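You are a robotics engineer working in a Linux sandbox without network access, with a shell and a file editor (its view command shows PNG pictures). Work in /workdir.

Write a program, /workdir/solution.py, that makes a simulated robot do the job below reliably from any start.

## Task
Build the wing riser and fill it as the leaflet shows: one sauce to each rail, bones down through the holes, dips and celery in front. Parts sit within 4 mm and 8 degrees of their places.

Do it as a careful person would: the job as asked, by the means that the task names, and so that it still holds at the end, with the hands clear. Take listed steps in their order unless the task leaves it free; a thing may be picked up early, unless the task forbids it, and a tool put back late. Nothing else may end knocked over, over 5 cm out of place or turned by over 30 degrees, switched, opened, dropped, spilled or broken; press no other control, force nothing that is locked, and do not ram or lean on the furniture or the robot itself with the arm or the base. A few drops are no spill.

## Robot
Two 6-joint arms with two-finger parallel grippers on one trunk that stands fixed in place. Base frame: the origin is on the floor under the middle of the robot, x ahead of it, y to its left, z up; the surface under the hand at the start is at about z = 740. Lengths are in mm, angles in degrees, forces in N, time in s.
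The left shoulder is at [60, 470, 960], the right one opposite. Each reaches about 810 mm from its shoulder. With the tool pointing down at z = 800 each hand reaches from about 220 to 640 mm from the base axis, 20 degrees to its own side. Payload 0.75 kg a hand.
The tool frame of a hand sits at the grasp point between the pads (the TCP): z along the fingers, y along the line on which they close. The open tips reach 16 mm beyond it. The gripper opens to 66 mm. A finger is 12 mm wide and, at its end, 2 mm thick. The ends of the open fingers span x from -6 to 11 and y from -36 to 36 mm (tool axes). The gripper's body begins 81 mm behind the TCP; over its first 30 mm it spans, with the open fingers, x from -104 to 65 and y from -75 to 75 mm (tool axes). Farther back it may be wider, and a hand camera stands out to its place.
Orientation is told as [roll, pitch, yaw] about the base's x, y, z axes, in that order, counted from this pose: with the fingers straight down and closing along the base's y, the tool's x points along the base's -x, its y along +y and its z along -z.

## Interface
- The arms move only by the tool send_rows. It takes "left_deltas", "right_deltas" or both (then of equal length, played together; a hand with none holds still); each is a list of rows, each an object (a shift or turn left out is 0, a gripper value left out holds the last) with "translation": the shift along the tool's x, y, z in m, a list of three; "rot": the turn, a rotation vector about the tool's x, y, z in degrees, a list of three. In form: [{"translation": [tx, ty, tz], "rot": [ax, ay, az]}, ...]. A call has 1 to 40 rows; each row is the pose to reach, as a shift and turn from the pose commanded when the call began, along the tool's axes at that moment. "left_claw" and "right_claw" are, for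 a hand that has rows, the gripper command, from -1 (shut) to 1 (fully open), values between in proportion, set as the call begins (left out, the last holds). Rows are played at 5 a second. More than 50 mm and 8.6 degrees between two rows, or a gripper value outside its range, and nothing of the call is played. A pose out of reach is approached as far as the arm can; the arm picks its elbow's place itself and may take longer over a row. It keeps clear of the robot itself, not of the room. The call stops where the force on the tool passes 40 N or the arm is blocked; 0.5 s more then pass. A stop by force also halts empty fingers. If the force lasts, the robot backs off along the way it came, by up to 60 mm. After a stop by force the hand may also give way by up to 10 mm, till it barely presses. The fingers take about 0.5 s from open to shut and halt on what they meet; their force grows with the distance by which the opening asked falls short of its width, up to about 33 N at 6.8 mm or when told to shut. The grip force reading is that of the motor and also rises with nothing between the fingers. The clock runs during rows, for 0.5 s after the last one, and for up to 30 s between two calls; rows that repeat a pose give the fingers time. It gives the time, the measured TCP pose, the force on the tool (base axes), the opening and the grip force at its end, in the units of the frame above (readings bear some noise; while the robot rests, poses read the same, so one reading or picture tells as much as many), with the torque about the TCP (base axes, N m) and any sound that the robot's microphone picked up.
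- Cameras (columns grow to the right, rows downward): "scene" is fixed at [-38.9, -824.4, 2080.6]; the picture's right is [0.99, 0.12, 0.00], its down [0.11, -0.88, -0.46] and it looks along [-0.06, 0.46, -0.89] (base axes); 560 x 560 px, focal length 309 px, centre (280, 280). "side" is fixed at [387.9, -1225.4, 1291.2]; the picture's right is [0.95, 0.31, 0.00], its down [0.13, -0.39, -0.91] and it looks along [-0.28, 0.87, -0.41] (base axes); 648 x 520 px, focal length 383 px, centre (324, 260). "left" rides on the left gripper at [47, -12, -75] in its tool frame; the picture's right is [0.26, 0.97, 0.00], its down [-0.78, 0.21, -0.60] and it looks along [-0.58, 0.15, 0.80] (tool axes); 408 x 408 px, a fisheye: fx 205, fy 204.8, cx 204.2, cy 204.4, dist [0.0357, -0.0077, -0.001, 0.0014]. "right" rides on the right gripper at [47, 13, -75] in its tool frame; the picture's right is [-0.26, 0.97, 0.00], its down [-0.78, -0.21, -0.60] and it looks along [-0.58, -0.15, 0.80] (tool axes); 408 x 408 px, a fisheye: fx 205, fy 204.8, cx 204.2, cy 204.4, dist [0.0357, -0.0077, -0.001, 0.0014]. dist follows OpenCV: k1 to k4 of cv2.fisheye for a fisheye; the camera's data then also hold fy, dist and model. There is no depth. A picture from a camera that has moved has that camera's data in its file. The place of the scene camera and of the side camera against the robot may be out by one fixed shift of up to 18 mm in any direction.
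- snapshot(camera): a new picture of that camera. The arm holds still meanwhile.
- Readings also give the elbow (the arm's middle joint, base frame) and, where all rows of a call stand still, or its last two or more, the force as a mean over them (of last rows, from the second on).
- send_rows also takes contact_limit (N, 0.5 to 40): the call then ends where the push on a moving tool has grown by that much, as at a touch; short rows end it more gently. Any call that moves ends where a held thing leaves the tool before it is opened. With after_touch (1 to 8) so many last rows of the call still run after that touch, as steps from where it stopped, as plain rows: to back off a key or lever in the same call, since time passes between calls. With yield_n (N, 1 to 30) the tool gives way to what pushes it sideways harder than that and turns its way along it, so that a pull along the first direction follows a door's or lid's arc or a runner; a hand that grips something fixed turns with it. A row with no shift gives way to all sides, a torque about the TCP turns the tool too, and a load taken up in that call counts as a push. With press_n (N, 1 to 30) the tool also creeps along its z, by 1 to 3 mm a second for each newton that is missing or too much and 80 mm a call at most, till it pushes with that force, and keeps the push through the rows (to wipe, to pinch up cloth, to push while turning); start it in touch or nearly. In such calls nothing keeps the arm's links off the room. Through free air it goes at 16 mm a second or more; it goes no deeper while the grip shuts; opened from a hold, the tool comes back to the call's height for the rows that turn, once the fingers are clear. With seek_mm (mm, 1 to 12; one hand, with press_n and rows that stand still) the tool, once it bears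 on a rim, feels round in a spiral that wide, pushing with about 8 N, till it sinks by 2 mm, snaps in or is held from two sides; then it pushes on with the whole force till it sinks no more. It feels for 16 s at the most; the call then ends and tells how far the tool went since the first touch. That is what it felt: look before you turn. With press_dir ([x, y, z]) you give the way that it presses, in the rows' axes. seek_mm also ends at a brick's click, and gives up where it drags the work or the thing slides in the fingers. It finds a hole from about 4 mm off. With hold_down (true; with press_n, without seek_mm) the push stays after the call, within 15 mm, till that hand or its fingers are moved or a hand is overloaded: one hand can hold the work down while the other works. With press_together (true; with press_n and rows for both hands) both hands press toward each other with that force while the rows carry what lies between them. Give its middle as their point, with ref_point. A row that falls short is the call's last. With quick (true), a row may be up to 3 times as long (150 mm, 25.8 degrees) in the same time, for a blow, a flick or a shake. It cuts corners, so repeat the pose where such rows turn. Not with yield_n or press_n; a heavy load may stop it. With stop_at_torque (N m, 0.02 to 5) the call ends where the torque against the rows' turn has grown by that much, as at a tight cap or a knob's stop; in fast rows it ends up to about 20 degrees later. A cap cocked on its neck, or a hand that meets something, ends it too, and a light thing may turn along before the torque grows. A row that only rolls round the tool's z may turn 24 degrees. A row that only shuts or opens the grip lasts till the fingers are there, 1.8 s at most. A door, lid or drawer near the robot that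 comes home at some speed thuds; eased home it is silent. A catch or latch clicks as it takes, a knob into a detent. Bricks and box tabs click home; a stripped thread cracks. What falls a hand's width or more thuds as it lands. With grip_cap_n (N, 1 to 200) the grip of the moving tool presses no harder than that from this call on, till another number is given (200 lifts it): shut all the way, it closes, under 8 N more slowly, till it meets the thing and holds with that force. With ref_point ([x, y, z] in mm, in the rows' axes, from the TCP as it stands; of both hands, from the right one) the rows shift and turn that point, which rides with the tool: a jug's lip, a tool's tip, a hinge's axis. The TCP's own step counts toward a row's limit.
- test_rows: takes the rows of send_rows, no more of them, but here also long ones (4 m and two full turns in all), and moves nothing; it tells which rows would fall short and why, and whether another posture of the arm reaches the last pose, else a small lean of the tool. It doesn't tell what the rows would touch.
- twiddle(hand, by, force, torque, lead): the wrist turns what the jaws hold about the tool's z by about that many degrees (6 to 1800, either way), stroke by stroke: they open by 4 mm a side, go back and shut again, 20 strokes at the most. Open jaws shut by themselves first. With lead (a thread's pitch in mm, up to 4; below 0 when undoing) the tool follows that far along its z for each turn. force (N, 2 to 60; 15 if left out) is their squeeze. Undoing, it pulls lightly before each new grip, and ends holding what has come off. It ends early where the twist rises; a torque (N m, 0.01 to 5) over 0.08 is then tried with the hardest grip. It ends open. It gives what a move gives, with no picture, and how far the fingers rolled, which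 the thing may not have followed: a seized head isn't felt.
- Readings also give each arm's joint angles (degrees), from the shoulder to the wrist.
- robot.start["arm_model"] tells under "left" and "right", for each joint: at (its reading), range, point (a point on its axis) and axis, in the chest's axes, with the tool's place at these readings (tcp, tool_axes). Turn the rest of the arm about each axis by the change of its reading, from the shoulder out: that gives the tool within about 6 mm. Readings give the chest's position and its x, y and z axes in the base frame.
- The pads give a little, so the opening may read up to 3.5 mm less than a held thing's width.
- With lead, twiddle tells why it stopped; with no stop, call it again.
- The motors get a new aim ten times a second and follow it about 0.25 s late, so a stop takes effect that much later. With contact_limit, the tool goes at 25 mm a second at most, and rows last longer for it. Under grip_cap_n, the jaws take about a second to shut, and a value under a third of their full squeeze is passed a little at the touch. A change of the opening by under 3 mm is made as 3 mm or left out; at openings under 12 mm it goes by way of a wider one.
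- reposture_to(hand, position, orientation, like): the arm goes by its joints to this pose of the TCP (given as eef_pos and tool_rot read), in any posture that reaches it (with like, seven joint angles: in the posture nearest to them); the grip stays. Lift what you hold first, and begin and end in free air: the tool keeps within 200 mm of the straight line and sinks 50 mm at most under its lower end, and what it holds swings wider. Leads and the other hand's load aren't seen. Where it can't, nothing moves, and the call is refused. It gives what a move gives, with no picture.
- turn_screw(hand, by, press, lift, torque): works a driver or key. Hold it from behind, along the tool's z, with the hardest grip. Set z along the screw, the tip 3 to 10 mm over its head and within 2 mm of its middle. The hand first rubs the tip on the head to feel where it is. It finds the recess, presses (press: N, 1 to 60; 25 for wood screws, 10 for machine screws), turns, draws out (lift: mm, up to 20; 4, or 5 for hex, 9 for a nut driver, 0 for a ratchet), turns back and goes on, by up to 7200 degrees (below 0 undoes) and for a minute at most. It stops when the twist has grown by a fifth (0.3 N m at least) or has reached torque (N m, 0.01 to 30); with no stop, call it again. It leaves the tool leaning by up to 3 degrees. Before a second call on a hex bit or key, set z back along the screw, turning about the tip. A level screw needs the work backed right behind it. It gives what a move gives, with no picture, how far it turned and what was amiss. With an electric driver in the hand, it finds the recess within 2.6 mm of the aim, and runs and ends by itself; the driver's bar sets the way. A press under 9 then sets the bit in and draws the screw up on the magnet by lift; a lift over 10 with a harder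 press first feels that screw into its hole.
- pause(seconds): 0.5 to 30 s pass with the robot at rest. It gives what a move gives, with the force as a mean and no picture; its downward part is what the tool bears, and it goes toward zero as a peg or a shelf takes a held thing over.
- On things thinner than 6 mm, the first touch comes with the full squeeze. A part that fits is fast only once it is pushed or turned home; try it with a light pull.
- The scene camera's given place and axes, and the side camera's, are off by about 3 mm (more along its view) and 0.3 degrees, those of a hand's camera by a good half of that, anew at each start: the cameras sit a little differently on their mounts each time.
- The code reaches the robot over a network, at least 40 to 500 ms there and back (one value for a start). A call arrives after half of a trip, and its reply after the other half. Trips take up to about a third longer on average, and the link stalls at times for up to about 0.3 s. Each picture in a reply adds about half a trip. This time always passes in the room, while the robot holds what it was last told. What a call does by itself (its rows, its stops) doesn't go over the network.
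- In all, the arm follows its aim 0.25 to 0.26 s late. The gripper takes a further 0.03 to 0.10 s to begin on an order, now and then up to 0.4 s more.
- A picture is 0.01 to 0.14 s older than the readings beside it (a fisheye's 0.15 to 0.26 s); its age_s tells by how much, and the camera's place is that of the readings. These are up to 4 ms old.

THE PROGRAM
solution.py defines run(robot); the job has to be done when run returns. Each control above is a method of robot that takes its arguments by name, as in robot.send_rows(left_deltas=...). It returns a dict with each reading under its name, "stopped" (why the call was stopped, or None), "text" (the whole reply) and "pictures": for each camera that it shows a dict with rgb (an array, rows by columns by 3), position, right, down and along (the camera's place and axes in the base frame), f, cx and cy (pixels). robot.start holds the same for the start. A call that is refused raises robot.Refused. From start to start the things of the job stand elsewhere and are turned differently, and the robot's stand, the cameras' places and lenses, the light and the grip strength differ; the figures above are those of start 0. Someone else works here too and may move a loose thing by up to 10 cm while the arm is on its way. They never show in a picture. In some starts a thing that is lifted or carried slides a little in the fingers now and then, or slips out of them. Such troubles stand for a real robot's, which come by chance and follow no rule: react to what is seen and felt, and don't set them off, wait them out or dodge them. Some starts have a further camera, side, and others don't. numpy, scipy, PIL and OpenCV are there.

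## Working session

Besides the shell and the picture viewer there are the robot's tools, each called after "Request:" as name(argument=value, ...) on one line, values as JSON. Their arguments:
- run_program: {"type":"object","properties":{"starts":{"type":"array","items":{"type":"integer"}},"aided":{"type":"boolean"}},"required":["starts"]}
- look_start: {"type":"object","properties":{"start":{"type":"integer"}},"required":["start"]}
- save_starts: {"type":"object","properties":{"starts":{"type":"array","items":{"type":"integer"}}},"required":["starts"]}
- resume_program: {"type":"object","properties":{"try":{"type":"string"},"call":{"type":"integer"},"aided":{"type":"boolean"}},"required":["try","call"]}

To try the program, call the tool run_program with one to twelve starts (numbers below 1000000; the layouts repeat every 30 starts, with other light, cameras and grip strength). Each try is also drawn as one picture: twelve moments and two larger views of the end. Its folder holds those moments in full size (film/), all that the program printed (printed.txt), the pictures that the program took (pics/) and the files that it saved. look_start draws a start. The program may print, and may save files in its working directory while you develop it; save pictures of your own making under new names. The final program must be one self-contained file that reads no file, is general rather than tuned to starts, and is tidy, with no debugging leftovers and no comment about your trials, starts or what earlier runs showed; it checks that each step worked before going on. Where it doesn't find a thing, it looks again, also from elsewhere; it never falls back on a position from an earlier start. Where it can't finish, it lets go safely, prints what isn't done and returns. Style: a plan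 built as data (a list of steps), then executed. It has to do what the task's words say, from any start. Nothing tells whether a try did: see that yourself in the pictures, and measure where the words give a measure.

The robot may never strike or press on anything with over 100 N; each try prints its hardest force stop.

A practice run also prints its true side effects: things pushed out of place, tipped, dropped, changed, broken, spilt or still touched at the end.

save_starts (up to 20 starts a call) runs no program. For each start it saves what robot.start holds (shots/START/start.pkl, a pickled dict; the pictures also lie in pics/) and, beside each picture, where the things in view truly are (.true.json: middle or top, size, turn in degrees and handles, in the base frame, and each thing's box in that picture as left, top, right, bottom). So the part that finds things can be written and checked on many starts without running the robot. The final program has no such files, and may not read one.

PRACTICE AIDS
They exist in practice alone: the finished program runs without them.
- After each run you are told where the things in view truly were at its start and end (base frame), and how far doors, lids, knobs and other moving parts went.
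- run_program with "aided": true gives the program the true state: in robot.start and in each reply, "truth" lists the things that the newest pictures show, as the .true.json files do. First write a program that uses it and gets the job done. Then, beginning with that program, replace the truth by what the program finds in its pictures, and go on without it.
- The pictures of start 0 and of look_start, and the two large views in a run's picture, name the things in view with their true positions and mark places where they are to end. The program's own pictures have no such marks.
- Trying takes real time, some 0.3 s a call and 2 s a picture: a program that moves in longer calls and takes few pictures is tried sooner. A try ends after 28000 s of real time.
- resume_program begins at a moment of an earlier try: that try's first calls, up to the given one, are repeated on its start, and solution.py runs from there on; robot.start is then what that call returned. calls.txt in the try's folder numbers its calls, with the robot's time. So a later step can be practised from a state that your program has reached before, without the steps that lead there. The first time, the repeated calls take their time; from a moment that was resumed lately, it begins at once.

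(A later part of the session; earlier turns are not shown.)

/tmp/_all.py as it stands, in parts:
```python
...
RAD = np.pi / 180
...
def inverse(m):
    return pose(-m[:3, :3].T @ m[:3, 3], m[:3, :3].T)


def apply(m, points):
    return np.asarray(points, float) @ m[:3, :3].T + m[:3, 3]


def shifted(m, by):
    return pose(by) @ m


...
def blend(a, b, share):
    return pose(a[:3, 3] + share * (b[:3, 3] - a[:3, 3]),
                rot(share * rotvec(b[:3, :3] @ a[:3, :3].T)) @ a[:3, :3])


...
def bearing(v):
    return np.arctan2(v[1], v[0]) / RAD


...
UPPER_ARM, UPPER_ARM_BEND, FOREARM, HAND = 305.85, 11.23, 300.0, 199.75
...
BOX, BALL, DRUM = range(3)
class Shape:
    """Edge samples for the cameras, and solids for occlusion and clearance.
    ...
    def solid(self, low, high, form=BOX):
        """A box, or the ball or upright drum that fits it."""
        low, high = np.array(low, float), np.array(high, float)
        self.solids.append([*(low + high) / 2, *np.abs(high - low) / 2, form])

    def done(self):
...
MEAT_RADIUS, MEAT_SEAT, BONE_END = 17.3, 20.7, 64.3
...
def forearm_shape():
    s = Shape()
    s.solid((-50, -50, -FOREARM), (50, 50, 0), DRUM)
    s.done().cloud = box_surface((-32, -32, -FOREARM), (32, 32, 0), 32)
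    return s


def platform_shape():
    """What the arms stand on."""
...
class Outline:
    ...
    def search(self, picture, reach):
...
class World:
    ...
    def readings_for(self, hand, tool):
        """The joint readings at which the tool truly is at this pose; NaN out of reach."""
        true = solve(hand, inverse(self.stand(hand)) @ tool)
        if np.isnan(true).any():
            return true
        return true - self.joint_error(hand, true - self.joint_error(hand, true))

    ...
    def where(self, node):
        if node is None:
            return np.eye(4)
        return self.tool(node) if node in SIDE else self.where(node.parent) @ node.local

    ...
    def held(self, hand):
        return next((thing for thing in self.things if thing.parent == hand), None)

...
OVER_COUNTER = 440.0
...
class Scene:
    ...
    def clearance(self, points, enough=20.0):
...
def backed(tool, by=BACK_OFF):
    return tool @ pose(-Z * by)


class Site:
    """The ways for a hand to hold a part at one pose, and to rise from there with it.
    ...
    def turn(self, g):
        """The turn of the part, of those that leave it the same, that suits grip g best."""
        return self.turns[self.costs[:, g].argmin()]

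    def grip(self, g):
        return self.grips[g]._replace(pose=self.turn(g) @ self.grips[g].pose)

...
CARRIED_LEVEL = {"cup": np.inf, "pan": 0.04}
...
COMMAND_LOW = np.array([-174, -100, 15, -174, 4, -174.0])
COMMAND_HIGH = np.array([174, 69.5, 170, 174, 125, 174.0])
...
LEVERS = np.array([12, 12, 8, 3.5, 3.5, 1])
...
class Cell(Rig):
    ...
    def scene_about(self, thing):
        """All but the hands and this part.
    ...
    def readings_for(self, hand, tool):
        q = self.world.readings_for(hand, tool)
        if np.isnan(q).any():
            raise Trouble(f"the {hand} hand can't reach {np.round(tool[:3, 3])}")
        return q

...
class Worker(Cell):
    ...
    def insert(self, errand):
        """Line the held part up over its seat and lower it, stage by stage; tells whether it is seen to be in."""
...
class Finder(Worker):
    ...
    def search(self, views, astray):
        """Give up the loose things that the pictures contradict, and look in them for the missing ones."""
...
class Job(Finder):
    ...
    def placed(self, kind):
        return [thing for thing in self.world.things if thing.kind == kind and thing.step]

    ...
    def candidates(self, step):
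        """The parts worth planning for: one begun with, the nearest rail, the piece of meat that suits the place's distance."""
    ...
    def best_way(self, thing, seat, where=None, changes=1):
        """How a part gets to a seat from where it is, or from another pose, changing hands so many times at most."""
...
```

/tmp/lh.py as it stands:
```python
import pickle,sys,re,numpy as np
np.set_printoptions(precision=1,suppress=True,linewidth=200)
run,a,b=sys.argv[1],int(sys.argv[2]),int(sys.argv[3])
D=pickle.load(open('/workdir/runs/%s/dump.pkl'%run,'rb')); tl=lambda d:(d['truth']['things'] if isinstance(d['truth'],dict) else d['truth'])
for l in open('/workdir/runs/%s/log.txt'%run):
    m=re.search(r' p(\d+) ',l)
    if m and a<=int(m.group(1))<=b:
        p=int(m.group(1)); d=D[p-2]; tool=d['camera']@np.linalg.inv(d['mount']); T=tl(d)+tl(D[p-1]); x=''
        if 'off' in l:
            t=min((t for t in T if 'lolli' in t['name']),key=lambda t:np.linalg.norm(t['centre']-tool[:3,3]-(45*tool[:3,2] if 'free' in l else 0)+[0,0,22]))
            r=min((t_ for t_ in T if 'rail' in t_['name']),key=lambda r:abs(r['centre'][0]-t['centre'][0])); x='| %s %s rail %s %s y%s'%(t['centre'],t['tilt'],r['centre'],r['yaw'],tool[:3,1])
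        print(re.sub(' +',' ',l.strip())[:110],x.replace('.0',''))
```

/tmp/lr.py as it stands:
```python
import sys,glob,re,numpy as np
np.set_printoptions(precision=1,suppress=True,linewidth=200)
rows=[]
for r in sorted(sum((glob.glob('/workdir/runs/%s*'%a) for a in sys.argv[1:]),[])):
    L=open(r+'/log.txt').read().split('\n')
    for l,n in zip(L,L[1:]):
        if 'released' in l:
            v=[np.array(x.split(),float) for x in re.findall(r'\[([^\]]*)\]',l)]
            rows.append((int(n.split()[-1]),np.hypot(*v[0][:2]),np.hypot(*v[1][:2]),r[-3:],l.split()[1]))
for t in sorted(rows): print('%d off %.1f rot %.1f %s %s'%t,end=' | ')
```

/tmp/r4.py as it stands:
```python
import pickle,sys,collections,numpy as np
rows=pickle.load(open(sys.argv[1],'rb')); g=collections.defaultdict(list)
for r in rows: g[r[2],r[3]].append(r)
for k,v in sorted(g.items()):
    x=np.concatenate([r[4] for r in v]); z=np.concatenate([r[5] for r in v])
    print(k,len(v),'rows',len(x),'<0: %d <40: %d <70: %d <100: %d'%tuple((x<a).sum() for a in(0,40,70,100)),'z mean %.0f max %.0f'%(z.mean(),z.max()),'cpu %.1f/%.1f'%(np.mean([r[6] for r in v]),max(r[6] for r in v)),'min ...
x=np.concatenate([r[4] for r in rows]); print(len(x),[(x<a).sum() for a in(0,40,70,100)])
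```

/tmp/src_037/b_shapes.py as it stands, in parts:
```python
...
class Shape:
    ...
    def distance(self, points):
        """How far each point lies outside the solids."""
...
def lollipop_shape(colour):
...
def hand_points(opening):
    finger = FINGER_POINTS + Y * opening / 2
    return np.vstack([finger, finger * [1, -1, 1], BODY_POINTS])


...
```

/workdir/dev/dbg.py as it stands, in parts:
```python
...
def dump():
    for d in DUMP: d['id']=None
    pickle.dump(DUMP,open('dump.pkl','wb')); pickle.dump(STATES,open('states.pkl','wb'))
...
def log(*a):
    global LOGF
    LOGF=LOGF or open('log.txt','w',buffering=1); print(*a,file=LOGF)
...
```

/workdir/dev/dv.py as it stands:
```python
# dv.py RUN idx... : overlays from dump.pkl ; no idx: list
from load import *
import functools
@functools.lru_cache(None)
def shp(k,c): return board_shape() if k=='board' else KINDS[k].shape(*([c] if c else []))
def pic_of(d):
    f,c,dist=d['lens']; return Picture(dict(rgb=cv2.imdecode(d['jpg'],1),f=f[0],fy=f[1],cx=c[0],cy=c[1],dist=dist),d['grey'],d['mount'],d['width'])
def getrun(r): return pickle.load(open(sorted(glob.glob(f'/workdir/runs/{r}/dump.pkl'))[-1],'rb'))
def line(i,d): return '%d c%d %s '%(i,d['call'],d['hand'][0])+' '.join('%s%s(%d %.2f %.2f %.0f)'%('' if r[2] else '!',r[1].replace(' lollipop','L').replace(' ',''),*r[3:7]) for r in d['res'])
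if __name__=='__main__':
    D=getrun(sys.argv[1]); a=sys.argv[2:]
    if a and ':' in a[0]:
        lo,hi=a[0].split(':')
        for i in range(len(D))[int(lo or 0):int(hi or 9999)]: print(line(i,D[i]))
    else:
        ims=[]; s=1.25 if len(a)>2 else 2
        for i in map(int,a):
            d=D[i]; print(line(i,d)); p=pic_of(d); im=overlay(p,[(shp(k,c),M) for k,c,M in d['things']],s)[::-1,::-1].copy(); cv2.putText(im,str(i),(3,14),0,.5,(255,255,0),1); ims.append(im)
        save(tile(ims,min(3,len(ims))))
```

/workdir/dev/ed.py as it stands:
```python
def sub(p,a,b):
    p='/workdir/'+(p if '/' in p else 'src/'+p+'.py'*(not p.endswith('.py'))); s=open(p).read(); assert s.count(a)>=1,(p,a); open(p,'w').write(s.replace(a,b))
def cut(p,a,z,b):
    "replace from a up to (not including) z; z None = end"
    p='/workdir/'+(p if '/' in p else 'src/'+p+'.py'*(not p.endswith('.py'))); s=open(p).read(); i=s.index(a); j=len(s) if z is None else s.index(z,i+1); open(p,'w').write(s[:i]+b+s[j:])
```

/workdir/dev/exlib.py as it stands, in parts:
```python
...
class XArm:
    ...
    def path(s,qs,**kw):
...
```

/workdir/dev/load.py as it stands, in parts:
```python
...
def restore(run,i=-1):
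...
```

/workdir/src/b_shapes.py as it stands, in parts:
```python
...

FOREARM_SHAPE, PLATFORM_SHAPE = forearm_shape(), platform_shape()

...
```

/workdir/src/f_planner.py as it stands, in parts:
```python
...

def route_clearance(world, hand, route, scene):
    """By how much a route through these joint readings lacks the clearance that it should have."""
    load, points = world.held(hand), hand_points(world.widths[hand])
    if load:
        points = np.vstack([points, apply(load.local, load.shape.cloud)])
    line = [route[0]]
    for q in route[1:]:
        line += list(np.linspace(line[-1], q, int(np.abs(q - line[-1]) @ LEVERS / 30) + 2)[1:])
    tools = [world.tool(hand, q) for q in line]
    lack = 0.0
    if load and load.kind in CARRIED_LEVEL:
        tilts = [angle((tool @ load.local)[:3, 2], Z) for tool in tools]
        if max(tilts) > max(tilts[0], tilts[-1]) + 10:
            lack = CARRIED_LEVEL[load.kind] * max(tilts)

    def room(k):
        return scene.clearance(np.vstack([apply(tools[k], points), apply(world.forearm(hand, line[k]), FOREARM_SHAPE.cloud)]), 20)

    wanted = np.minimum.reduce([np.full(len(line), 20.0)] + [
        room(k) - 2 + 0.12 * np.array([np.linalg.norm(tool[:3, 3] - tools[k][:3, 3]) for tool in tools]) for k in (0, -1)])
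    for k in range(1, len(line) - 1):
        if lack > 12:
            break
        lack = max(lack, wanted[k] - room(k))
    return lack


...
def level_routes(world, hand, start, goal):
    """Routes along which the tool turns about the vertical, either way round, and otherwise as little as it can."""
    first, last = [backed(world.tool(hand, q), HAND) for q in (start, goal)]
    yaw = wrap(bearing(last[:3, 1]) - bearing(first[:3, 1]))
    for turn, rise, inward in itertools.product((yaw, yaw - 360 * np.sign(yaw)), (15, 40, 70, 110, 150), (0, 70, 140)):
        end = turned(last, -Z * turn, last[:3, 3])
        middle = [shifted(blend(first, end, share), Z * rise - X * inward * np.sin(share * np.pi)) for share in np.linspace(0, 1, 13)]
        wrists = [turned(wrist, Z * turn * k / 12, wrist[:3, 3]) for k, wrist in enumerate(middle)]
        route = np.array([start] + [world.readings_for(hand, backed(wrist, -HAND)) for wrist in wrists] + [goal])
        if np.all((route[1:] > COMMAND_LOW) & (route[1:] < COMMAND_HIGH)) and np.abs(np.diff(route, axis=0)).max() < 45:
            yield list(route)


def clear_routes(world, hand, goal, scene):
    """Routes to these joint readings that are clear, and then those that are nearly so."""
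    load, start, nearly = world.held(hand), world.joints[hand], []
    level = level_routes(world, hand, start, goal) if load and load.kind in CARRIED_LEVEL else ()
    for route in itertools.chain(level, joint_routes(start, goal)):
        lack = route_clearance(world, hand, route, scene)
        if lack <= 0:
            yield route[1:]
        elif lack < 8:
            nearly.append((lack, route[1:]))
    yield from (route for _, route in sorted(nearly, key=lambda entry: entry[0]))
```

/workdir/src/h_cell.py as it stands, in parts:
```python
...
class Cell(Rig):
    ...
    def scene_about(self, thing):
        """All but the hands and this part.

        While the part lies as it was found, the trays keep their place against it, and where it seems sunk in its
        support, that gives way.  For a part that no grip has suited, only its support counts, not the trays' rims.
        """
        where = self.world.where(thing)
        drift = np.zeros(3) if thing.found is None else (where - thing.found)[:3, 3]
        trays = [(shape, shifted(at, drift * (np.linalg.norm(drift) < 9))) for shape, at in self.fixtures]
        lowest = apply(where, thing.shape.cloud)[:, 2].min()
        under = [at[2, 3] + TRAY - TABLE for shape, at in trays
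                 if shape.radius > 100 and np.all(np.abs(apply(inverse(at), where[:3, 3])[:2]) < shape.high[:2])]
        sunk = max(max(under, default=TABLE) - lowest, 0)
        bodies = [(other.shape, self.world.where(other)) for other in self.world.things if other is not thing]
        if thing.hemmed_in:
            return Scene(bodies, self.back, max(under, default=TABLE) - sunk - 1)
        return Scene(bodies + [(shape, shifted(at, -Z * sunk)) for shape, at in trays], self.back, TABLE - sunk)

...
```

```bash
cd /workdir; python3 /tmp/lh.py 039_start317 347 372 | cut -c1-190; cd dev; python3 - <<'EOF'
from dv import *
D=getrun('039_start317')
for i in range(348,371):
    T=D[i]['truth']; T=T['things'] if isinstance(T,dict) else T
    print(i,D[i]['hand'][0],[(tuple(int(c) for c in x['centre']),x['tilt']) for x in T if 'buff' in x['name'] and x['centre'][2]>800],end='; ')
EOF
```

```text
c873 p347 t1260 DOWN w off [-0.9 0.5 3. ] rot [ 0.9 -0.2 0.2] w32.2 F[ 1. 1. -3.] | [550, -3, 820] 2 rail [549, 54, 815] -89 y[-0.2  1.  -0. ]
c876 p349 t1263 DOWN w off [ 0.1 0.1 -1. ] rot [ 0.3 0.3 -0.2] w32.2 F[-4. -3. 3.] | [551, -4, 817] 1 rail [549, 54, 815] -89 y[-0.2  1.  -0. ]
c881 p351 t1268 released off [-0.1 0. 0. ] rot [ 0.4 1.1 -0.1] w52.2 F[ 3. 4. -2.] | [551, -4, 817] 1 rail [549, 54, 815] -89 y[-0.2  1.  -0. ]
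c883 p351 t1275 free off [-0.1 0. 0. ] rot [ 0.4 1.1 -0.1] w52.2 F[ 2. 3. -3.] | [551, -4, 817] 1 rail [549, 54, 815] -89 y[-0.2  1.  -0. ]
#33 c883 p351 t1275 cpu155 STEP 13 lollipop red 
c883 p351 t1275 pick r cost 1.0 lean 0 at [-6. 0. 0.6] w34.6 
c893 p354 t1288 took w32.0 f4.0 local [-0. 0.1 0. -1. -0. -2.6] 
#34 c896 p355 t1291 put r cost 4.1 tilt 0 
c906 p359 t1309 over w off [-0.6 -1. 52.2] rot [ 0.5 0.1 -0. ] w32.0 F[-1. -2. 2.] | [549, 53, 869] 0 rail [549, 54, 815] -89 y[-0.4  0.9  0. ]
c909 p361 t1312 DOWN w off [-1.8 0. 37.4] rot [0.4 0.5 0.4] w32.0 F[-2. -3. 2.] | [548, 54, 854] 0 rail [549, 54, 815] -89 y[-0.4  0.9  0. ]
c912 p363 t1314 DOWN w off [-0.8 -0.3 25.1] rot [ 0.6 1.1 -0. ] w31.8 F[-4. -4. 2.] | [549, 54, 842] 0 rail [549, 54, 815] -89 y[-0.4  0.9  0. ]
c915 p365 t1317 DOWN w off [-0.3 -0.1 15.6] rot [0.4 0.7 0.1] w31.8 F[-4. -5. 2.] | [550, 54, 833] 1 rail [549, 54, 815] -89 y[-0.4  0.9  0. ]
c918 p367 t1320 DOWN w off [-0.3 0.2 4. ] rot [0.2 0.7 0.1] w31.8 F[-3. -5. 3.] | [550, 55, 821] 2 rail [549, 54, 815] -89 y[-0.4  0.9 -0. ]
c921 p369 t1322 DOWN w off [-0.4 -0.2 0.1] rot [0.2 0.5 0.3] w31.8 F[-3. -5. 3.] | [550, 54, 817] 3 rail [549, 54, 815] -89 y[-0.4  0.9 -0. ]
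c926 p371 t1327 released off [-0.1 0. -0.4] rot [-0.5 1. -0. ] w46.8 F[ 3. 5. -4.] | [550, 54, 817] 3 rail [550, 54, 815] -88 y[-0.4  0.9 -0. ]
c928 p371 t1332 free off [-0.1 0. -0.4] rot [-0.5 1. -0. ] w46.8 F[ 2. 4. -3.] | [550, 54, 817] 3 rail [550, 54, 815] -88 y[-0.4  0.9 -0. ]
#35 c928 p371 t1332 cpu162 STEP 14 lollipop red 
c928 p371 t1332 pick r cost 3.7 lean 39 at [-4.9 0. -3.5] w34.6 
348 l [((551, -4, 817), 1)]; 349 r [((551, -4, 817), 1)]; 350 l [((551, -4, 817), 1)]; 351 r [((551, -4, 817), 1)]; 352 r [((551, -4, 817), 1)]; 353 r [((551, -4, 817), 1)]; 354 r [((551, -4, 817), 1)]; 355 r [((549, 55, 879), 4), ((551, -4, 817), 1)]; 356 l [((549, 55, 879), 4), ((551, -4, 817), 1)]; 357 r [((549, 53, 869), 0), ((551, -4, 817), 1)]; 358 l [((549, 53, 869), 0), ((551, -4, 817), 1)]; 359 r [((548, 54, 854), 0), ((551, -4, 817), 1)]; 360 l [((548, 54, 854), 0), ((551, -4, 817), 1)]; 361 r [((549, 54, 842), 0), ((551, -4, 817), 1)]; 362 l [((549, 54, 842), 0), ((551, -4, 817), 1)]; 363 r [((550, 54, 833), 1), ((551, -4, 817), 1)]; 364 l [((550, 55, 833), 1), ((551, -4, 817), 1)]; 365 r [((550, 55, 821), 2), ((551, -4, 817), 1)]; 366 l [((550, 55, 821), 2), ((551, -4, 817), 1)]; 367 r [((550, 54, 817), 3), ((551, -4, 817), 1)]; 368 l [((550, 54, 817), 3), ((551, -4, 817), 1)]; 369 r [((550, 54, 817), 3), ((553, -2, 817), 14)]; 370 l [((550, 54, 817), 3), ((553, -2, 817), 14)]; 
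```

```bash
cd /workdir; python3 /tmp/lr.py 039 | tr '|' '\n' | awk '{o=$3;r=$5; e=(o/13*57.3>r)?o/13*57.3:r; a[$1]=a[$1]" "int(e+0.5)} END{for(k in a) print k":"a[k]}' | sort -n; cd dev; cat > /tmp/r5.py <<'EOF'
import sys; sys.path.insert(0,'/workdir/dev')
import load
from load import *
load.make_shape=functools.lru_cache(None)(load.make_shape)
for r in sorted(glob.glob('/workdir/runs/%s*'%sys.argv[1])):
    run=r.split('/')[-1]; S=pickle.load(open(r+'/states.pkl','rb')); out={}
    for i,s in enumerate(S):
        if s['tag'] not in('step','end') or len(s['todo'])>14: continue
        j=restore(run,i); W=j.world
        for t in j.placed('lollipop'):
            w,seat=W.where(t),j.seat(t.step)
            out.setdefault(tuple(t.step.place[:2,3]),[]).append(np.linalg.norm(max(np.cross(Z,w[:3,2]),np.cross(Z,(w-seat)[:3,3])/13,key=np.linalg.norm))/RAD)
    print(run[-3:],' | '.join('%.0f/%.0f/%.0f'%(v[0],max(v),v[-1]) for v in out.values()))
EOF
python3 /tmp/r5.py 039
```

```text
0: 0 1 2 2 3 3 3 3 3 3 4 4 4 4 6
: 0
1: 1 1 2 2 2 2 2 2 3 3 3 3 4 4 4 4 4 4 4 4 4 4 4 4 4 5 5 5 5 5 5 6 6
2: 1 2 1 2 2 2 2 3 3 3 3 3 4 4 4 4 4 5 5 7
3: 1 1 1 2 2 3 3 3 3 4 4 4 4 4 4 4 4 4 4 4 6 6 7 9
4: 3 3 4 4 5 5 5 6 7 7 8
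5: 6 8 9 10
6: 2 6 11
8: 7
9: 9
10: 8 11
12: 11
13: 13
304 7/7/1 | 6/10/6 | 4/8/3 | 4/11/5 | 4/8/3 | 4/10/5 | 4/6/2 | 2/10/10 | 2/5/5
305 2/5/4 | 5/8/5 | 4/12/4 | 2/8/6 | 4/12/12 | 2/12/3 | 4/8/8 | 6/8/5 | 2/2/2
306 
307 4/6/5 | 6/10/5 | 6/9/7 | 3/15/10 | 2/10/6 | 3/8/8 | 3/6/4 | 3/7/7 | 3/7/7
308 4/5/4 | 6/13/8 | 4/13/9 | 5/12/8 | 5/13/10 | 3/9/5 | 4/7/6 | 4/10/5 | 2/3/3
309 3/8/3 | 3/11/7 | 1/15/12 | 3/16/14 | 3/11/6 | 2/10/3 | 2/8/3 | 5/14/11 | 3/4/4
310 3/6/3 | 4/11/8 | 2/11/9 | 4/12/12 | 5/10/9 | 1/6/4 | 3/9/7 | 3/9/5 | 2/2/2
311 2/13/6 | 4/12/8 | 3/13/11 | 4/8/3 | 4/5/2 | 5/12/11 | 5/6/6 | 3/6/5 | 4/5/5
312 5/12/5 | 1/13/7 | 3/10/8 | 4/12/11 | 4/8/4 | 1/5/3 | 5/8/5 | 4/5/5 | 2/3/3
315 3/10/6 | 3/8/3 | 1/10/7 | 2/7/6 | 5/13/4 | 6/18/4 | 5/16/5 | 4/9/7 | 2/3/3
316 3/12/8 | 4/9/6 | 3/12/7 | 4/8/8 | 5/7/5 | 3/5/5 | 4/8/3 | 3/5/2 | 2/7/6
317 4/14/4 | 3/13/7 | 3/11/3 | 4/11/5 | 1/6/2 | 4/10/6 | 1/11/11 | 1/7/7 | 3/4/4
```

```bash
cd /workdir/dev; cat > /tmp/r6.py <<'EOF'
import sys,re; sys.path.insert(0,'/workdir/dev')
from load import *
sh=lollipop_shape('red'); rows=[]
for r in sorted(glob.glob('/workdir/runs/%s*'%sys.argv[1])):
    D=pickle.load(open(r+'/dump.pkl','rb'))
    for l in open(r+'/log.txt'):
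        if 'STEP' in l: step=l.split('STEP')[1].split()
        if 'released' in l or 'free off' in l and step[1]!='lollipop':
            p=int(re.search(r' p(\d+)',l).group(1)); d=D[p-2]; prev=D[p-4]
            tool=d['camera']@inverse(d['mount']); t0=prev['camera']@inverse(prev['mount'])
            if np.linalg.norm((tool-t0)[:3,3])>70: continue
            pts=np.vstack([apply(blend(t0,tool,s),hand_points(d['width'])) for s in (0,.33,.66,1)])
            c=sorted((np.linalg.norm((d['camera']@M)[:3,3]-t0[:3,3]),sh.distance(apply(inverse(d['camera']@M),pts)).min()) for k,_,M in d['things'] if k=='lollipop' and (d['camera']@M)[2,3]>810)
            c=[x[1] for x in c if x[0]>25]
            if c: rows.append((min(c),r[-3:],p,step[0]))
rows.sort(); print(len(rows)); print(' | '.join('%.1f %s p%d s%s'%x for x in rows[:45]))
EOF
python3 /tmp/r6.py 039; grep -n -A22 "^def hand_points\|^def hand_shape" ../src/b_shapes.py | head -70
```

```text
164
-1.9 317 p371 s13 | 4.2 307 p336 s13 | 4.5 311 p385 s13 | 4.6 310 p255 s10 | 4.7 311 p447 s14 | 5.1 304 p239 s7 | 5.1 304 p269 s7 | 5.3 305 p184 s7 | 5.3 310 p329 s13 | 5.3 304 p254 s7 | 5.7 307 p178 s7 | 5.9 308 p420 s14 | 5.9 308 p282 s10 | 6.0 312 p329 s11 | 6.0 308 p392 s14 | 6.2 305 p225 s8 | 6.3 309 p196 s7 | 6.3 308 p403 s14 | 6.3 304 p226 s7 | 6.4 309 p375 s13 | 6.5 308 p206 s7 | 6.7 307 p248 s10 | 6.7 309 p270 s10 | 6.7 310 p209 s8 | 6.7 304 p498 s14 | 6.8 317 p321 s11 | 6.8 312 p228 s8 | 6.8 305 p212 s8 | 6.8 315 p416 s14 | 6.8 310 p281 s11 | 7.0 311 p306 s11 | 7.0 305 p288 s10 | 7.0 311 p319 s11 | 7.0 310 p170 s7 | 7.2 305 p358 s13 | 7.3 304 p385 s11 | 7.5 304 p468 s13 | 7.6 310 p198 s8 | 7.7 311 p417 s14 | 7.8 317 p399 s14 | 7.8 305 p375 s13 | 7.8 312 p241 s8 | 7.9 312 p299 s10 | 7.9 307 p278 s11 | 8.0 308 p318 s11
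251:def hand_points(opening):
252-    finger = FINGER_POINTS + Y * opening / 2
253-    return np.vstack([finger, finger * [1, -1, 1], BODY_POINTS])
254-
255-
256-@functools.lru_cache(None)
257:def hand_shape(opening):
258-    s = Shape()
259-    for box in HAND_BOXES:
260-        s.solid(*box)
261-    for side, (near, far) in itertools.product((-1, 1), [(17, 5), (5, -10), (-10, -25), (-25, -38), (-38, -68)]):
262-        x0, x1, y0, y1 = finger_section((near + 2 * far) / 3)
263-        s.solid((x0, side * (y0 + opening / 2), far), (x1, side * (y1 + opening / 2), near))
264-    return s.done()
265-
266-
267-def forearm_shape():
268-    s = Shape()
269-    s.solid((-50, -50, -FOREARM), (50, 50, 0), DRUM)
270-    s.done().cloud = box_surface((-32, -32, -FOREARM), (32, 32, 0), 32)
271-    return s
272-
273-
274-def platform_shape():
275-    """What the arms stand on."""
276-    s = Shape()
277-    s.solid((-240, -600, 770), (172, 600, 835))
278-    for y in (-470, 470):
279-        s.solid((-10, y - 70, 835), (130, y + 70, 990), DRUM)
```

```bash
cd /workdir/dev; cat > /tmp/r7.py <<'EOF'
import sys,re; sys.path.insert(0,'/workdir/dev')
from load import *
for i in (33,34):
    j=restore('039_start317',i); W=j.world; step=j.todo[0]; t=j.candidates(step)[0]; seat=j.seat(step)
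    w=j.best_way(t,seat,changes=2); print(w.cost,w.hand,w.taking is not None,w.turn is not None and bearing(w.turn[:3,0]))
sc=j.scene_about(t); S=Site(W,'right',t,seat,56,sc,(),True)
for k in range(36):
    if np.isfinite(S.costs[k,0]):
        tool=S.tools[k,0]; pts=hand_points(t.grip.opening); body=pts[:,2]<-35
        tl=[backed(tool,b) for b in (0,22,45)]+[shifted(tool,Z*56)]
        print(k*10,'strain %.1f'%S.costs[k,0],'z',tool[:3,2],'fing %.1f body %.1f'%tuple(sc.clearance(np.vstack([apply(x,pts[m]) for x in tl]),20) for m in (~body,body)),'closed %.1f'%sc.clearance(apply(tool,hand_points(34.6))))
EOF
python3 /tmp/r7.py; sed -n 1,30p ../src/b_shapes.py; grep -n -A22 "def distance" ../src/b_shapes.py;  grep -n -A16 "def done" ../src/b_shapes.py
```

```text
0.9689043452319271 right False -170.0
4.140296174625183 right False 20.0
20 strain 0.6 z [ 0.93  0.37 -0.02] fing -2.0 body 6.4 closed 3.5
30 strain 1.1 z [ 0.85  0.52 -0.02] fing -8.5 body -4.1 closed -3.9
60 strain 1.3 z [ 0.47  0.88 -0.02] fing -17.4 body -15.7 closed -11.7
70 strain 0.7 z [ 0.31  0.95 -0.02] fing -11.2 body -6.6 closed -12.5
# ---------------------------------------------------------------- the parts' shapes

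CUES = ("walnut", "wood", "light", "yellow", "brown", "red", "bone", "green", "pale", "any")
BOX, BALL, DRUM = range(3)


class Shape:
    """Edge samples for the cameras, and solids for occlusion and clearance.

    A sample is a point with the normals of its two faces and the colour cue of its inside.
    It counts where it lies on the outline; a rim counts whenever its first face is in view.
    """

    def __init__(self, roughness=0.15, heart=0.0, hollow=False):
        self.roughness, self.heart, self.hollow = roughness, heart * Z, hollow
        self.samples, self.solids = [], []

    def sample(self, point, first, second, cue, rim=False):
        self.samples.append([*point, *unit(first), *unit(second), CUES.index(cue), rim])

    def line(self, a, b, first, second, cue, rim=False, step=3.0):
        a, b = np.array(a, float), np.array(b, float)
        length = np.linalg.norm(b - a)
        for t in np.linspace(2, length - 2, max(int(length / step), 1)):
            self.sample(a + (b - a) * t / length, first, second, cue, rim)

    def prism(self, outline, u, v, low, high, cue, step=3.0):
        """An anticlockwise outline in the plane of u and v, drawn out along their cross product."""
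        w = np.cross(u, v)
        corners = [a * u + b * v for a, b in outline]
87:    def distance(self, points):
88-        """How far each point lies outside the solids."""
89-        nearest = np.full(len(points), np.inf)
90-        for centre, half, form in zip(self.centres, self.halves, self.forms):
91-            d = np.abs(points - centre)
92-            if form == BALL:
93-                gap = np.linalg.norm(d, axis=1) * (1 - 1 / (np.linalg.norm(d / half, axis=1) + 1e-9))
94-            else:
95-                d = d - half if form == BOX else np.c_[np.hypot(d[:, 0], d[:, 1]), d[:, 2]] - half[1:]
96-                gap = np.linalg.norm(np.maximum(d, 0), axis=1) + np.minimum(d.max(1), 0)
97-            nearest = np.minimum(nearest, gap)
98-        return nearest
99-
100-
101-def rectangle(x, y):
102-    return [(-x, -y), (x, -y), (x, y), (-x, y)]
103-
104-
105-# The board's frame lies in the middle of its top, with x to its back.  The other frames lie
106-# under the middle of the part, but a lollipop's is in its meat, with the bone along -z.
107-BOARD_THICKNESS = 20.0
108-RISER_X, GROOVE_Y, GROOVE_DEPTH = 40.0, 98.0, 12.0
109-FRONT_X, POCKET_PITCH, POCKET_DEPTH, CELERY_Y = -78.0, 62.0, 4.0, 115.0
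69:    def done(self):
70-        table, solids = np.array(self.samples).reshape(-1, 11), np.array(self.solids)
71-        self.points, self.first, self.second = table[:, :3], table[:, 3:6], table[:, 6:9]
72-        self.cue, self.rim = table[:, 9].astype(int), table[:, 10] > 0
73-        self.centres, self.halves, self.forms = solids[:, :3], solids[:, 3:6], solids[:, 6]
74-        self.cloud = self.points[np.unique(np.round(self.points / 5), axis=0, return_index=True)[1]]
75-        self.low, self.high = (self.centres - self.halves).min(0), (self.centres + self.halves).max(0)
76-        self.middle, self.radius = (self.low + self.high) / 2, np.linalg.norm(self.high - self.low) / 2
77-        return self
78-
79-    def outline(self, eye):
80-        """The samples that count as seen from here, and the way outward from each, across the line of sight."""
81-        view = unit(eye - self.points)
82-        a, b = (self.first * view).sum(1), (self.second * view).sum(1)
83-        index = np.flatnonzero(np.where(self.rim, a > 0.2, a * b < 0))
84-        a, b = a[index, None], b[index, None]
85-        return index, unit((self.second[index] * a - self.first[index] * b) * np.sign(a))
```

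```bash
cd /workdir; cp -r src /tmp/src_039; cat > /tmp/e4.py <<'EOF'
import sys; sys.path.insert(0,'/workdir/dev')
from ed import *
cut('f_planner','def route_clearance','    if load and load.kind in CARRIED_LEVEL:','''def in_steps(route, step):
    line = [route[0]]
    for q in route[1:]:
        line += list(np.linspace(line[-1], q, int(np.abs(q - line[-1]) @ LEVERS / step) + 2)[1:])
    return line


def is_smooth(route):
    """Whether joint readings that were worked out one by one make a route within the joints' ranges."""
    route = np.array(route)
    return np.all((route[1:] > COMMAND_LOW) & (route[1:] < COMMAND_HIGH)) and np.abs(np.diff(route, axis=0)).max() < 45


def excursions(load, tools):
    """How far a load swings out at each of these tool poses: toward the counter's edge, and high up."""
    ahead, _, up = np.array([apply(tool @ load.local, load.shape.middle) for tool in tools]).T
    return np.maximum(min(ahead[0], ahead[-1], OVER_COUNTER + 30) - ahead, 0), np.maximum(up - max(up[0], up[-1]) - 130, 0)


def over_counter(world, hand, route):
    """The route, pushed forward and down where it would swing the load out, as far as the arm allows."""
    line = in_steps(route, 70)
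    tools = [world.tool(hand, q) for q in line]
    pushes = [X * near - Z * high for near, high in zip(*excursions(world.held(hand), tools))]
    for share in (1, 0.6, 0.3) if np.abs(pushes).max() > 12 else ():
        pushed = [world.readings_for(hand, shifted(tool, share * push)) if push.any() else q for q, tool, push in zip(line, tools, pushes)]
        if is_smooth(pushed):
            return pushed
    return route


def route_clearance(world, hand, route, scene):
    """By how much a route through these joint readings lacks the clearance that it should have, or swings its load out."""
    load, points, line, lack = world.held(hand), hand_points(world.widths[hand]), in_steps(route, 30), 0.0
    tools = [world.tool(hand, q) for q in line]
    if load:
        points = np.vstack([points, apply(load.local, load.shape.cloud)])
        near, high = excursions(load, tools)
        lack = np.clip(near.max() / 20 + high.max() / 60 - 0.75, 0, 7)
''')
sub('f_planner','''            lack = CARRIED_LEVEL[load.kind] * max(tilts)''','''            lack = max(lack, CARRIED_LEVEL[load.kind] * max(tilts))''')
sub('f_planner','''        route = np.array([start] + [world.readings_for(hand, backed(wrist, -HAND)) for wrist in wrists] + [goal])
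        if np.all((route[1:] > COMMAND_LOW) & (route[1:] < COMMAND_HIGH)) and np.abs(np.diff(route, axis=0)).max() < 45:
            yield list(route)''','''        route = [start] + [world.readings_for(hand, backed(wrist, -HAND)) for wrist in wrists] + [goal]
        if is_smooth(route):
            yield route''')
sub('f_planner','''        lack = route_clearance(world, hand, route, scene)
''','''        route = over_counter(world, hand, route) if load else route
        lack = route_clearance(world, hand, route, scene)
''')
sub('b_shapes','''FOREARM_SHAPE, PLATFORM_SHAPE = forearm_shape(), platform_shape()''','''def berth_shape():
    """What a hand keeps clear of around meat that stands in its hole, since a light touch tips it."""
    s = Shape()
    s.solid([-MEAT_RADIUS - 3] * 3, [MEAT_RADIUS + 3] * 3, BALL)
    return s.done()


FOREARM_SHAPE, PLATFORM_SHAPE, BERTH_SHAPE = forearm_shape(), platform_shape(), berth_shape()''')
sub('h_cell','''        if thing.hemmed_in:
''','''        bodies += [(BERTH_SHAPE, self.world.where(other)) for other in self.world.things if other.kind == "lollipop" and other.step]
        if thing.hemmed_in:
''')
EOF
python3 /tmp/e4.py; cd dev; cat t12.py; time python3 /tmp/r3.py /tmp/routes1.pkl 039; python3 /tmp/r4.py /tmp/routes1.pkl
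```

```text
# planner feasibility over layouts
from lay import *
import time
def tag(w): return (w.hand[0].upper() if not w.taking else w.hand[0]+OTHER[w.hand][0])+'%.0f'%(w.cost-2*bool(w.taking)) if w.cost<99 else 'XX'
def fake(s):
    W=layout(s); job=Job.__new__(Job); job.world=W; job.board=[t for t in W.things if t.kind=='board'][0]; job.missing=[]; job.trays={}; job.floor=TABLE; job.find_trays(); job.note_fixtures()
    if s in(15,16):
        g,tool,sh=job.plan_pull('right'); print(g.pose[:3,3],g.cost,sh,Scene([(t.shape,W.where(t)) for t in W.things]).clearance(apply(tool,hand_points(g.opening))[hand_points(g.opening)[:,2]<0]))
        for t in W.things:
            if t.kind in FOOD: t.local=shifted(t.local,sh)
        job.find_trays(); job.note_fixtures()
    job.back=45+max(apply(W.where(t),t.shape.cloud)[:,0].max() for t in W.things); job.front=min(apply(W.where(t),t.shape.cloud)[:,0].min() for t in W.things); job.todo=build_plan(W.where(job.board),max(W.where(t)[0,3] for t in W.things if t.kind=="rail")); return job
def put(job,t,P):
    if t.origin is None: t.origin=job.world.where(t)
    t.parent=job.board; t.local=inverse(job.board.local)@P
if __name__=='__main__':
 lo=int(os.environ.get('FROM',0)); hi=int(os.environ.get('TO',20))
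 for s in map(int,sys.argv[1:]):
    job=fake(s); W=job.world; t0=time.time(); line=[]
    for i in range(hi):
        step=job.todo[0]; seat=job.seat(step); C=job.candidates(step); t=C[0]; pre=''
        if i>=lo:
            w=min((job.best_way(t,seat) for t in C),key=lambda w:w.cost); t=w.thing
            if np.isinf(w.cost):
                    try: p=job.station(t,seat); pre+='[%s %s%s]'%(tag(job.best_way(t,p.seat())),'P' if p.carriers else 'T',p.seat()[:2,3].round()); put(job,t,p.seat()); w=job.best_way(t,seat)
                    except AttributeError: pass
            line.append('%-3s'%(pre+tag(w)+('/%.0f'%(90-angle(w.grip.pose[:3,1],Z)))*(w.grip.width==37.3))+('~' if w.turn is not None and w.turn[2,2]<.9999 else '')+(' |' if i in(0,2,5,8,11,14,17) else ''))
        put(job,t,seat); t.step=step; job.todo.pop(0)
    print('%2d'%s,' '.join(line),'%.0fs'%(time.time()-t0),flush=True)
('celery', 'over') 11 rows 404 <0: 0 <40: 0 <70: 0 <100: 14 z mean 119 max 263 cpu 0.1/0.2 mins [81, 83, 84, 86, 89, 114, 139, 144]
('celery', 'put') 23 rows 1213 <0: 0 <40: 0 <70: 0 <100: 87 z mean 158 max 358 cpu 1.7/5.2 mins [81, 85, 89, 90, 93, 96, 105, 108]
('cup', 'put') 34 rows 1012 <0: 0 <40: 0 <70: 33 <100: 251 z mean 69 max 125 cpu 0.2/0.5 mins [48, 63, 65, 68, 69, 80, 83, 86]
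('lollipop', 'over') 53 rows 1994 <0: 0 <40: 0 <70: 0 <100: 11 z mean 162 max 316 cpu 0.1/0.3 mins [90, 95, 99, 102, 104, 110, 119, 121]
('lollipop', 'put') 99 rows 3006 <0: 0 <40: 0 <70: 0 <100: 65 z mean 193 max 381 cpu 0.2/0.9 mins [79, 84, 85, 87, 89, 89, 89, 94]
('pan', 'over') 1 rows 27 <0: 0 <40: 0 <70: 0 <100: 17 z mean 121 max 193 cpu 4.2/4.2 mins [76]
('pan', 'put') 12 rows 493 <0: 0 <40: 0 <70: 0 <100: 20 z mean 71 max 240 cpu 0.6/6.5 mins [71, 110, 110, 111, 111, 112, 112, 112]
('rail', 'over') 1 rows 23 <0: 0 <40: 0 <70: 0 <100: 0 z mean 143 max 232 cpu 0.1/0.1 mins [180]
('rail', 'put') 33 rows 912 <0: 0 <40: 0 <70: 0 <100: 0 z mean 175 max 313 cpu 0.1/0.3 mins [158, 161, 175, 176, 191, 196, 197, 200]
('side', 'over') 8 rows 236 <0: 0 <40: 0 <70: 0 <100: 7 z mean 179 max 247 cpu 0.2/0.2 mins [90, 93, 114, 117, 118, 119, 119, 125]
('side', 'put') 22 rows 727 <0: 0 <40: 0 <70: 0 <100: 12 z mean 171 max 316 cpu 0.2/0.3 mins [89, 89, 103, 115, 115, 116, 117, 117]
10047 [np.int64(0), np.int64(0), np.int64(33), np.int64(484)]
real	2m48.820s
user	2m48.728s
sys	0m0.124s
```

```bash
cd /workdir/dev; (FROM=6 python3 t12.py 0 1 2 3 4 5 6 7 8 9 10 11 12 13 14 > /tmp/p1.txt & FROM=6 python3 t12.py 15 16 17 18 19 20 21 22 23 24 25 26 27 28 29 > /tmp/p2.txt; wait); cat /tmp/p1.txt /tmp/p2.txt | cut -c1-170
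```

```text
 0 R1  rl2 R0  | R0  R0  rl2 | R0  R0  rl2 | R0  R0  R0  | rl2 R1  21s
 1 rl2 R1  R0  | rl2 R0  R0  | rl2 R0  R0  | R0  R0  R0  | R2 ~ R1  20s
 2 R0  rl2 rl2 | R0  R0  rl2 | R0  R0  rl2 | R1  R0  R0  | rl2 R1  22s
 3 R1  rl2 R0  | R0  rl2 R0  | R0  rl2 R0  | R0  R0  R0  | R3 ~ R1  20s
 4 R2  R1  R0  | rl3 rl2 R1  | rl2 rl2 rl2 | [R1 P[386.  79.]]L0 [R1 P[386.  79.]]L0 [R1 P[386.  79.]]L0 | rl4 R3 ~ 53s
 5 R3  R0  rl2 | R0  R0  rl2 | R0  R0  rl2 | R0  R0  R0  | rl3 R1  25s
 6 R1  R0  rl2 | R0  R0  rl2 | R0  R0  rl1 | R0  R0  R0  | rl2 R1  24s
 7 R1  R0  rl2 | R0  R0  rl2 | R0  R0  rl2 | R0  R0  R0  | rl2 R1  24s
 8 R1  R0  rl2 | R0  R0  rl2 | R0  R0  rl2 | R0  R0  R0  | R3 ~ R1  23s
 9 R1  R0  rl2 | R0  R0  rl2 | R0  R0  rl2 | R0  R0  R0  | R4 ~ R1  20s
10 R1  R0  rl2 | R0  R0  rl2 | R0  R0  rl2 | R0  R0  R0  | rl2 R1  25s
11 R0  rl2 rl2 | R0  rl2 rl2 | R0  R2  rl2 | R1  R0  R0  | rl2 R1  52s
12 R0  rl3 rl2 | R0  rl2 rl2 | R0  rl2 rl2 | R2  R0  R0  | rl2 R1  40s
13 R1  rl2 R0  | R0  rl2 R0  | R0  rl2 R0  | R0  R0  R0  | R3 ~ R1  18s
14 rl2 R1  R0  | rl2 R0  R0  | rl2 R0  R0  | R0  R0  R0  | R2  R1  22s
[ -45.96 -137.5    21.69] 0.03333333333333333 [-13.81 -39.67  -0.  ] 6.715970914438506
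15 R0  rl2 rl2 | R0  rl2 rl2 | R0  rl1 rl1 | [R1 P[444. 116.]]L0 R1  R0  | rl2 R1  33s
[   5.   -137.5    21.69] 0.03333333333333333 [ -0. -42.  -0.] 7.551571466400836
16 R1  rl2 rl2 | R0  rl2 rl2 | R0  rl2 rl1 | [R1 P[454. 116.]]L0 R1  R0  | rl2 R0  33s
17 R0  rl3 rl2 | R0  rl2 rl2 | R0  R2  rl2 | R1  R0  R0  | rl2 R1  30s
18 rl2 R1  R0  | R4  R0  R0  | rl2 R0  R0  | R0  R0  R0  | R3 ~ R1  21s
19 R0  R2  rl2 | R0  R0  rl2 | R0  R0  rl2 | R0  R0  R0  | rl2 R1  22s
20 R1  rl2 R0  | R0  rl2 R0  | R0  rl2 R0  | R0  R0  R0  | R4 ~ R1  22s
21 R0  R1  rl2 | R0  R0  rl2 | R0  R0  rl2 | R0  R0  R0  | rl2 R1  26s
22 rl2 R1  R0  | rl3 R0  R0  | rl2 R0  R0  | R0  R0  R0  | R3 ~ R1  21s
23 rl2 R1  R0  | R3  R0  R0  | rl2 R0  R0  | R0  R0  R0  | R3 ~ R1  22s
24 rl3 rl2 R0  | R0  rl2 R0  | R0  R0  rl1 | R0  R0  R0  | rl2 R1  25s
25 rl3 R0  rl2 | R0  R0  rl2 | R0  R0  rl2 | R1  R0  R0  | rl2 R1  19s
26 R0  rl2 rl2 | R0  rl2 rl2 | R1  rl2 rl1 | R2  R1  R0  | rl2 R0  48s
27 rl3 R0  rl2 | R0  R0  rl2 | R0  R0  rl2 | R0  R0  R0  | R3 ~ R1  28s
28 R1  R0  rl2 | R0  R0  rl2 | R0  R0  rl2 | R0  R0  R0  | R4 ~ R1  20s
29 R0  rl3 rl2 | R0  rl2 rl2 | R1  R1  rl2 | R1  R0  R0  | rl2 R1  32s
```

```bash
cd /workdir/dev; grep -A9 "STEP 15" ../runs/039_start317/log.txt | cut -c1-140 | head -12; grep -A12 "^  #42" ../runs/039_start317/log.txt | cut -c1-140; python3 - <<'EOF'
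from dv import *
D=getrun('039_start317')
for i in list(range(413,451,4))+[456,458,460]: print(i,D[i]['joints']['right'].round(1))
S=pickle.load(open('/workdir/runs/039_start317/states.pkl','rb'))
for k in (39,40,41,42): print(S[k]['tag'],S[k]['command']['right'],S[k]['joints']['right'],S[k]['bias']['right'].ravel())
EOF
python3 dv.py 039_start317 421 422
```

```text
#38 c1001 p399 t1451 cpu181 STEP 15 cup pale
  c1001 p399 t1451 pick r cost 1.0 lean 42 at [ 0.5  2.6 27. ] w48.8
    c1014 p402 t1472 took w45.2 f9.2 local [-0.   0.3  0.  -0.4 -0.  -3.3]
  #39 c1017 p403 t1474 put r cost 1.5 tilt 0
    c1028 p407 t1494 over w off [-3.7  0.1 11.8] rot [-0.7 -0.4  0.3] w44.2 F[-6. -9.  1.]
    c1031 p409 t1498 over w off [ 2.5  6.6 36.7] rot [-1.8 -0.1 -0.2] w44.2 F[ -8. -12.   1.]
    c1034 p411 t1502 over w off [-0.7 -0.2 14.2] rot [-0.8  0.2  0.2] w44.2 F[-6. -8.  2.]
    c1037 p413 t1505 DOWN w off [ 6.  10.5 35.2] rot [-3.3  0.2  0. ] w44.2 F[-0.  0. -1.]
    c1044 p417 t1511 over w off [ 1.4  1.7 29.7] rot [-0.9 -0.2 -0.2] w44.2 F[-3. -5. -0.]
    c1047 p419 t1514 over w off [ 4.4  6.2 37.5] rot [-2.3  0.  -0.1] w44.2 F[-1. -3.  0.]
--
#41 c1104 p453 t1585 cpu193 STEP 15 cup pale
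  #42 c1104 p453 t1585 put r cost 0.2 tilt 0
    c1115 p457 t1609 over w off [-4.5 -3.   3.7] rot [ 0.1 -1.2  0.8] w44.2 F[ 1. -0.  1.]
    c1118 p459 t1614 over w off [-0.6 -0.3  6. ] rot [ 0.5 -0.1  0.1] w44.2 F[0. 0. 1.]
    c1121 p461 t1616 DOWN w off [0.8 1.4 2. ] rot [ 0.2 -0.4 -0.2] w44.2 F[-7. -4.  6.]
    c1129 p463 t1630 free off [0.7 1.7 1.9] rot [ 0.4 -0.8  0.1] w61.2 F[ 3.  2. -1.]
  c1129 p463 t1630 pick l cost 0.3 lean 28 at [ 0.6 -1.8 27.5] w48.8
    c1142 p466 t1650 took w45.8 f8.5 local [ 0.   0.6  0.   2.3  0.  -1.1]
  #43 c1145 p467 t1652 put l cost 0.0 tilt 0
    c1155 p471 t1670 over w off [-0.8 -0.6 11.1] rot [-0.1  0.2 -0.3] w47.6 F[1. 0. 0.]
    c1158 p473 t1672 DOWN w off [ 0.4 -0.9 -0.7] rot [-0.5 -0.2 -0.3] w47.6 F[-1. -1.  4.]
    c1165 p475 t1684 free off [-0.1 -1.3 -0.1] rot [-0.6 -1.1  0.2] w60.4 F[ 3. -3. -1.]
#44 c1165 p475 t1684 cpu200 STEP 16 cup red
  c1165 p475 t1684 pick r cost 0.7 lean 28 at [ 1.2  1.4 27.5] w48.8
413 [54.6 67.3 35.  -1.4 40.   7.4]
417 [54.6 68.6 29.9 -1.4 41.3  7. ]
421 [54.5 68.6 30.5 -1.2 41.1  6.8]
425 [54.6 68.7 30.4 -1.4 41.2  6.5]
429 [54.6 68.8 32.  -1.1 40.5  6.1]
433 [54.7 67.2 34.1 -1.1 40.5  5.9]
437 [54.5 68.6 31.6 -0.9 40.3  5.5]
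441 [54.6 68.5 33.  -1.2 40.   5.2]
445 [54.6 68.7 31.  -1.1 41.5  5.3]
449 [54.5 68.6 31.2 -0.6 40.9  4.4]
456 [ 33.6  48.3  75.7  48.3  48.8 -96.9]
458 [ 33.8  48.   75.9  48.4  47.4 -96.7]
460 [ 33.7  48.9  75.3  49.6  47.3 -97.4]
put [ 30.8   46.31  76.94 -30.43  81.23 137.24] [ 30.78  48.21  77.4  -30.34  81.06 137.61] [-0.19 -0.21  0.69 -0.32 -0.13 -0.16 -0.23 -0.4   0.61  0.24  0.08 -0.01]
trouble [54.98 69.5  27.7  -0.77 41.57  4.93] [54.46 68.58 31.18 -0.62 40.86  4.38] [ 0.06 -0.21  1.7   0.05 -0.93 -0.16 -0.28 -1.4   0.61  0.26  0.08 -0.1 ]
step [54.98 69.5  27.7  -0.77 41.57  4.93] [54.65 68.56 30.52 -0.75 41.03  4.75] [ 0.06 -0.21  1.7   0.05 -0.93 -0.16 -0.28 -1.4   0.61  0.26  0.08 -0.1 ]
put [54.98 69.5  27.7  -0.77 41.57  4.93] [54.65 68.56 30.52 -0.75 41.03  4.75] [ 0.06 -0.21  1.7   0.05 -0.93 -0.16 -0.28 -1.4   0.61  0.26  0.08 -0.1 ]
421 c1052 r board(108 0.83 0.99 1) palecup(70 0.97 1.00 0) palecup(70 0.97 1.00 0) palecup(69 0.88 1.00 5) rail(28 0.79 0.90 0) board(108 0.84 0.99 1) palecup(70 0.97 1.00 0) rail(15 0.73 0.69 1) !rail(6 0.00 0.00 0) !side(10 0.70 0.61 0) !side(0 0.00 0.00 0) redL(25 1.00 1.00 0)
422 c1053 l board(172 0.87 0.97 1) palecup(47 0.91 0.99 2) palecup(49 0.92 0.99 2) palecup(48 0.88 0.99 0) side(29 0.97 1.00 0) board(172 0.87 0.97 1) palecup(48 0.90 0.99 2) !rail(10 0.60 0.95 0) !rail(8 0.88 0.97 0) rail(22 0.86 0.95 0) redL(26 0.96 0.89 0) brownL(22 0.95 0.99 0)
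```

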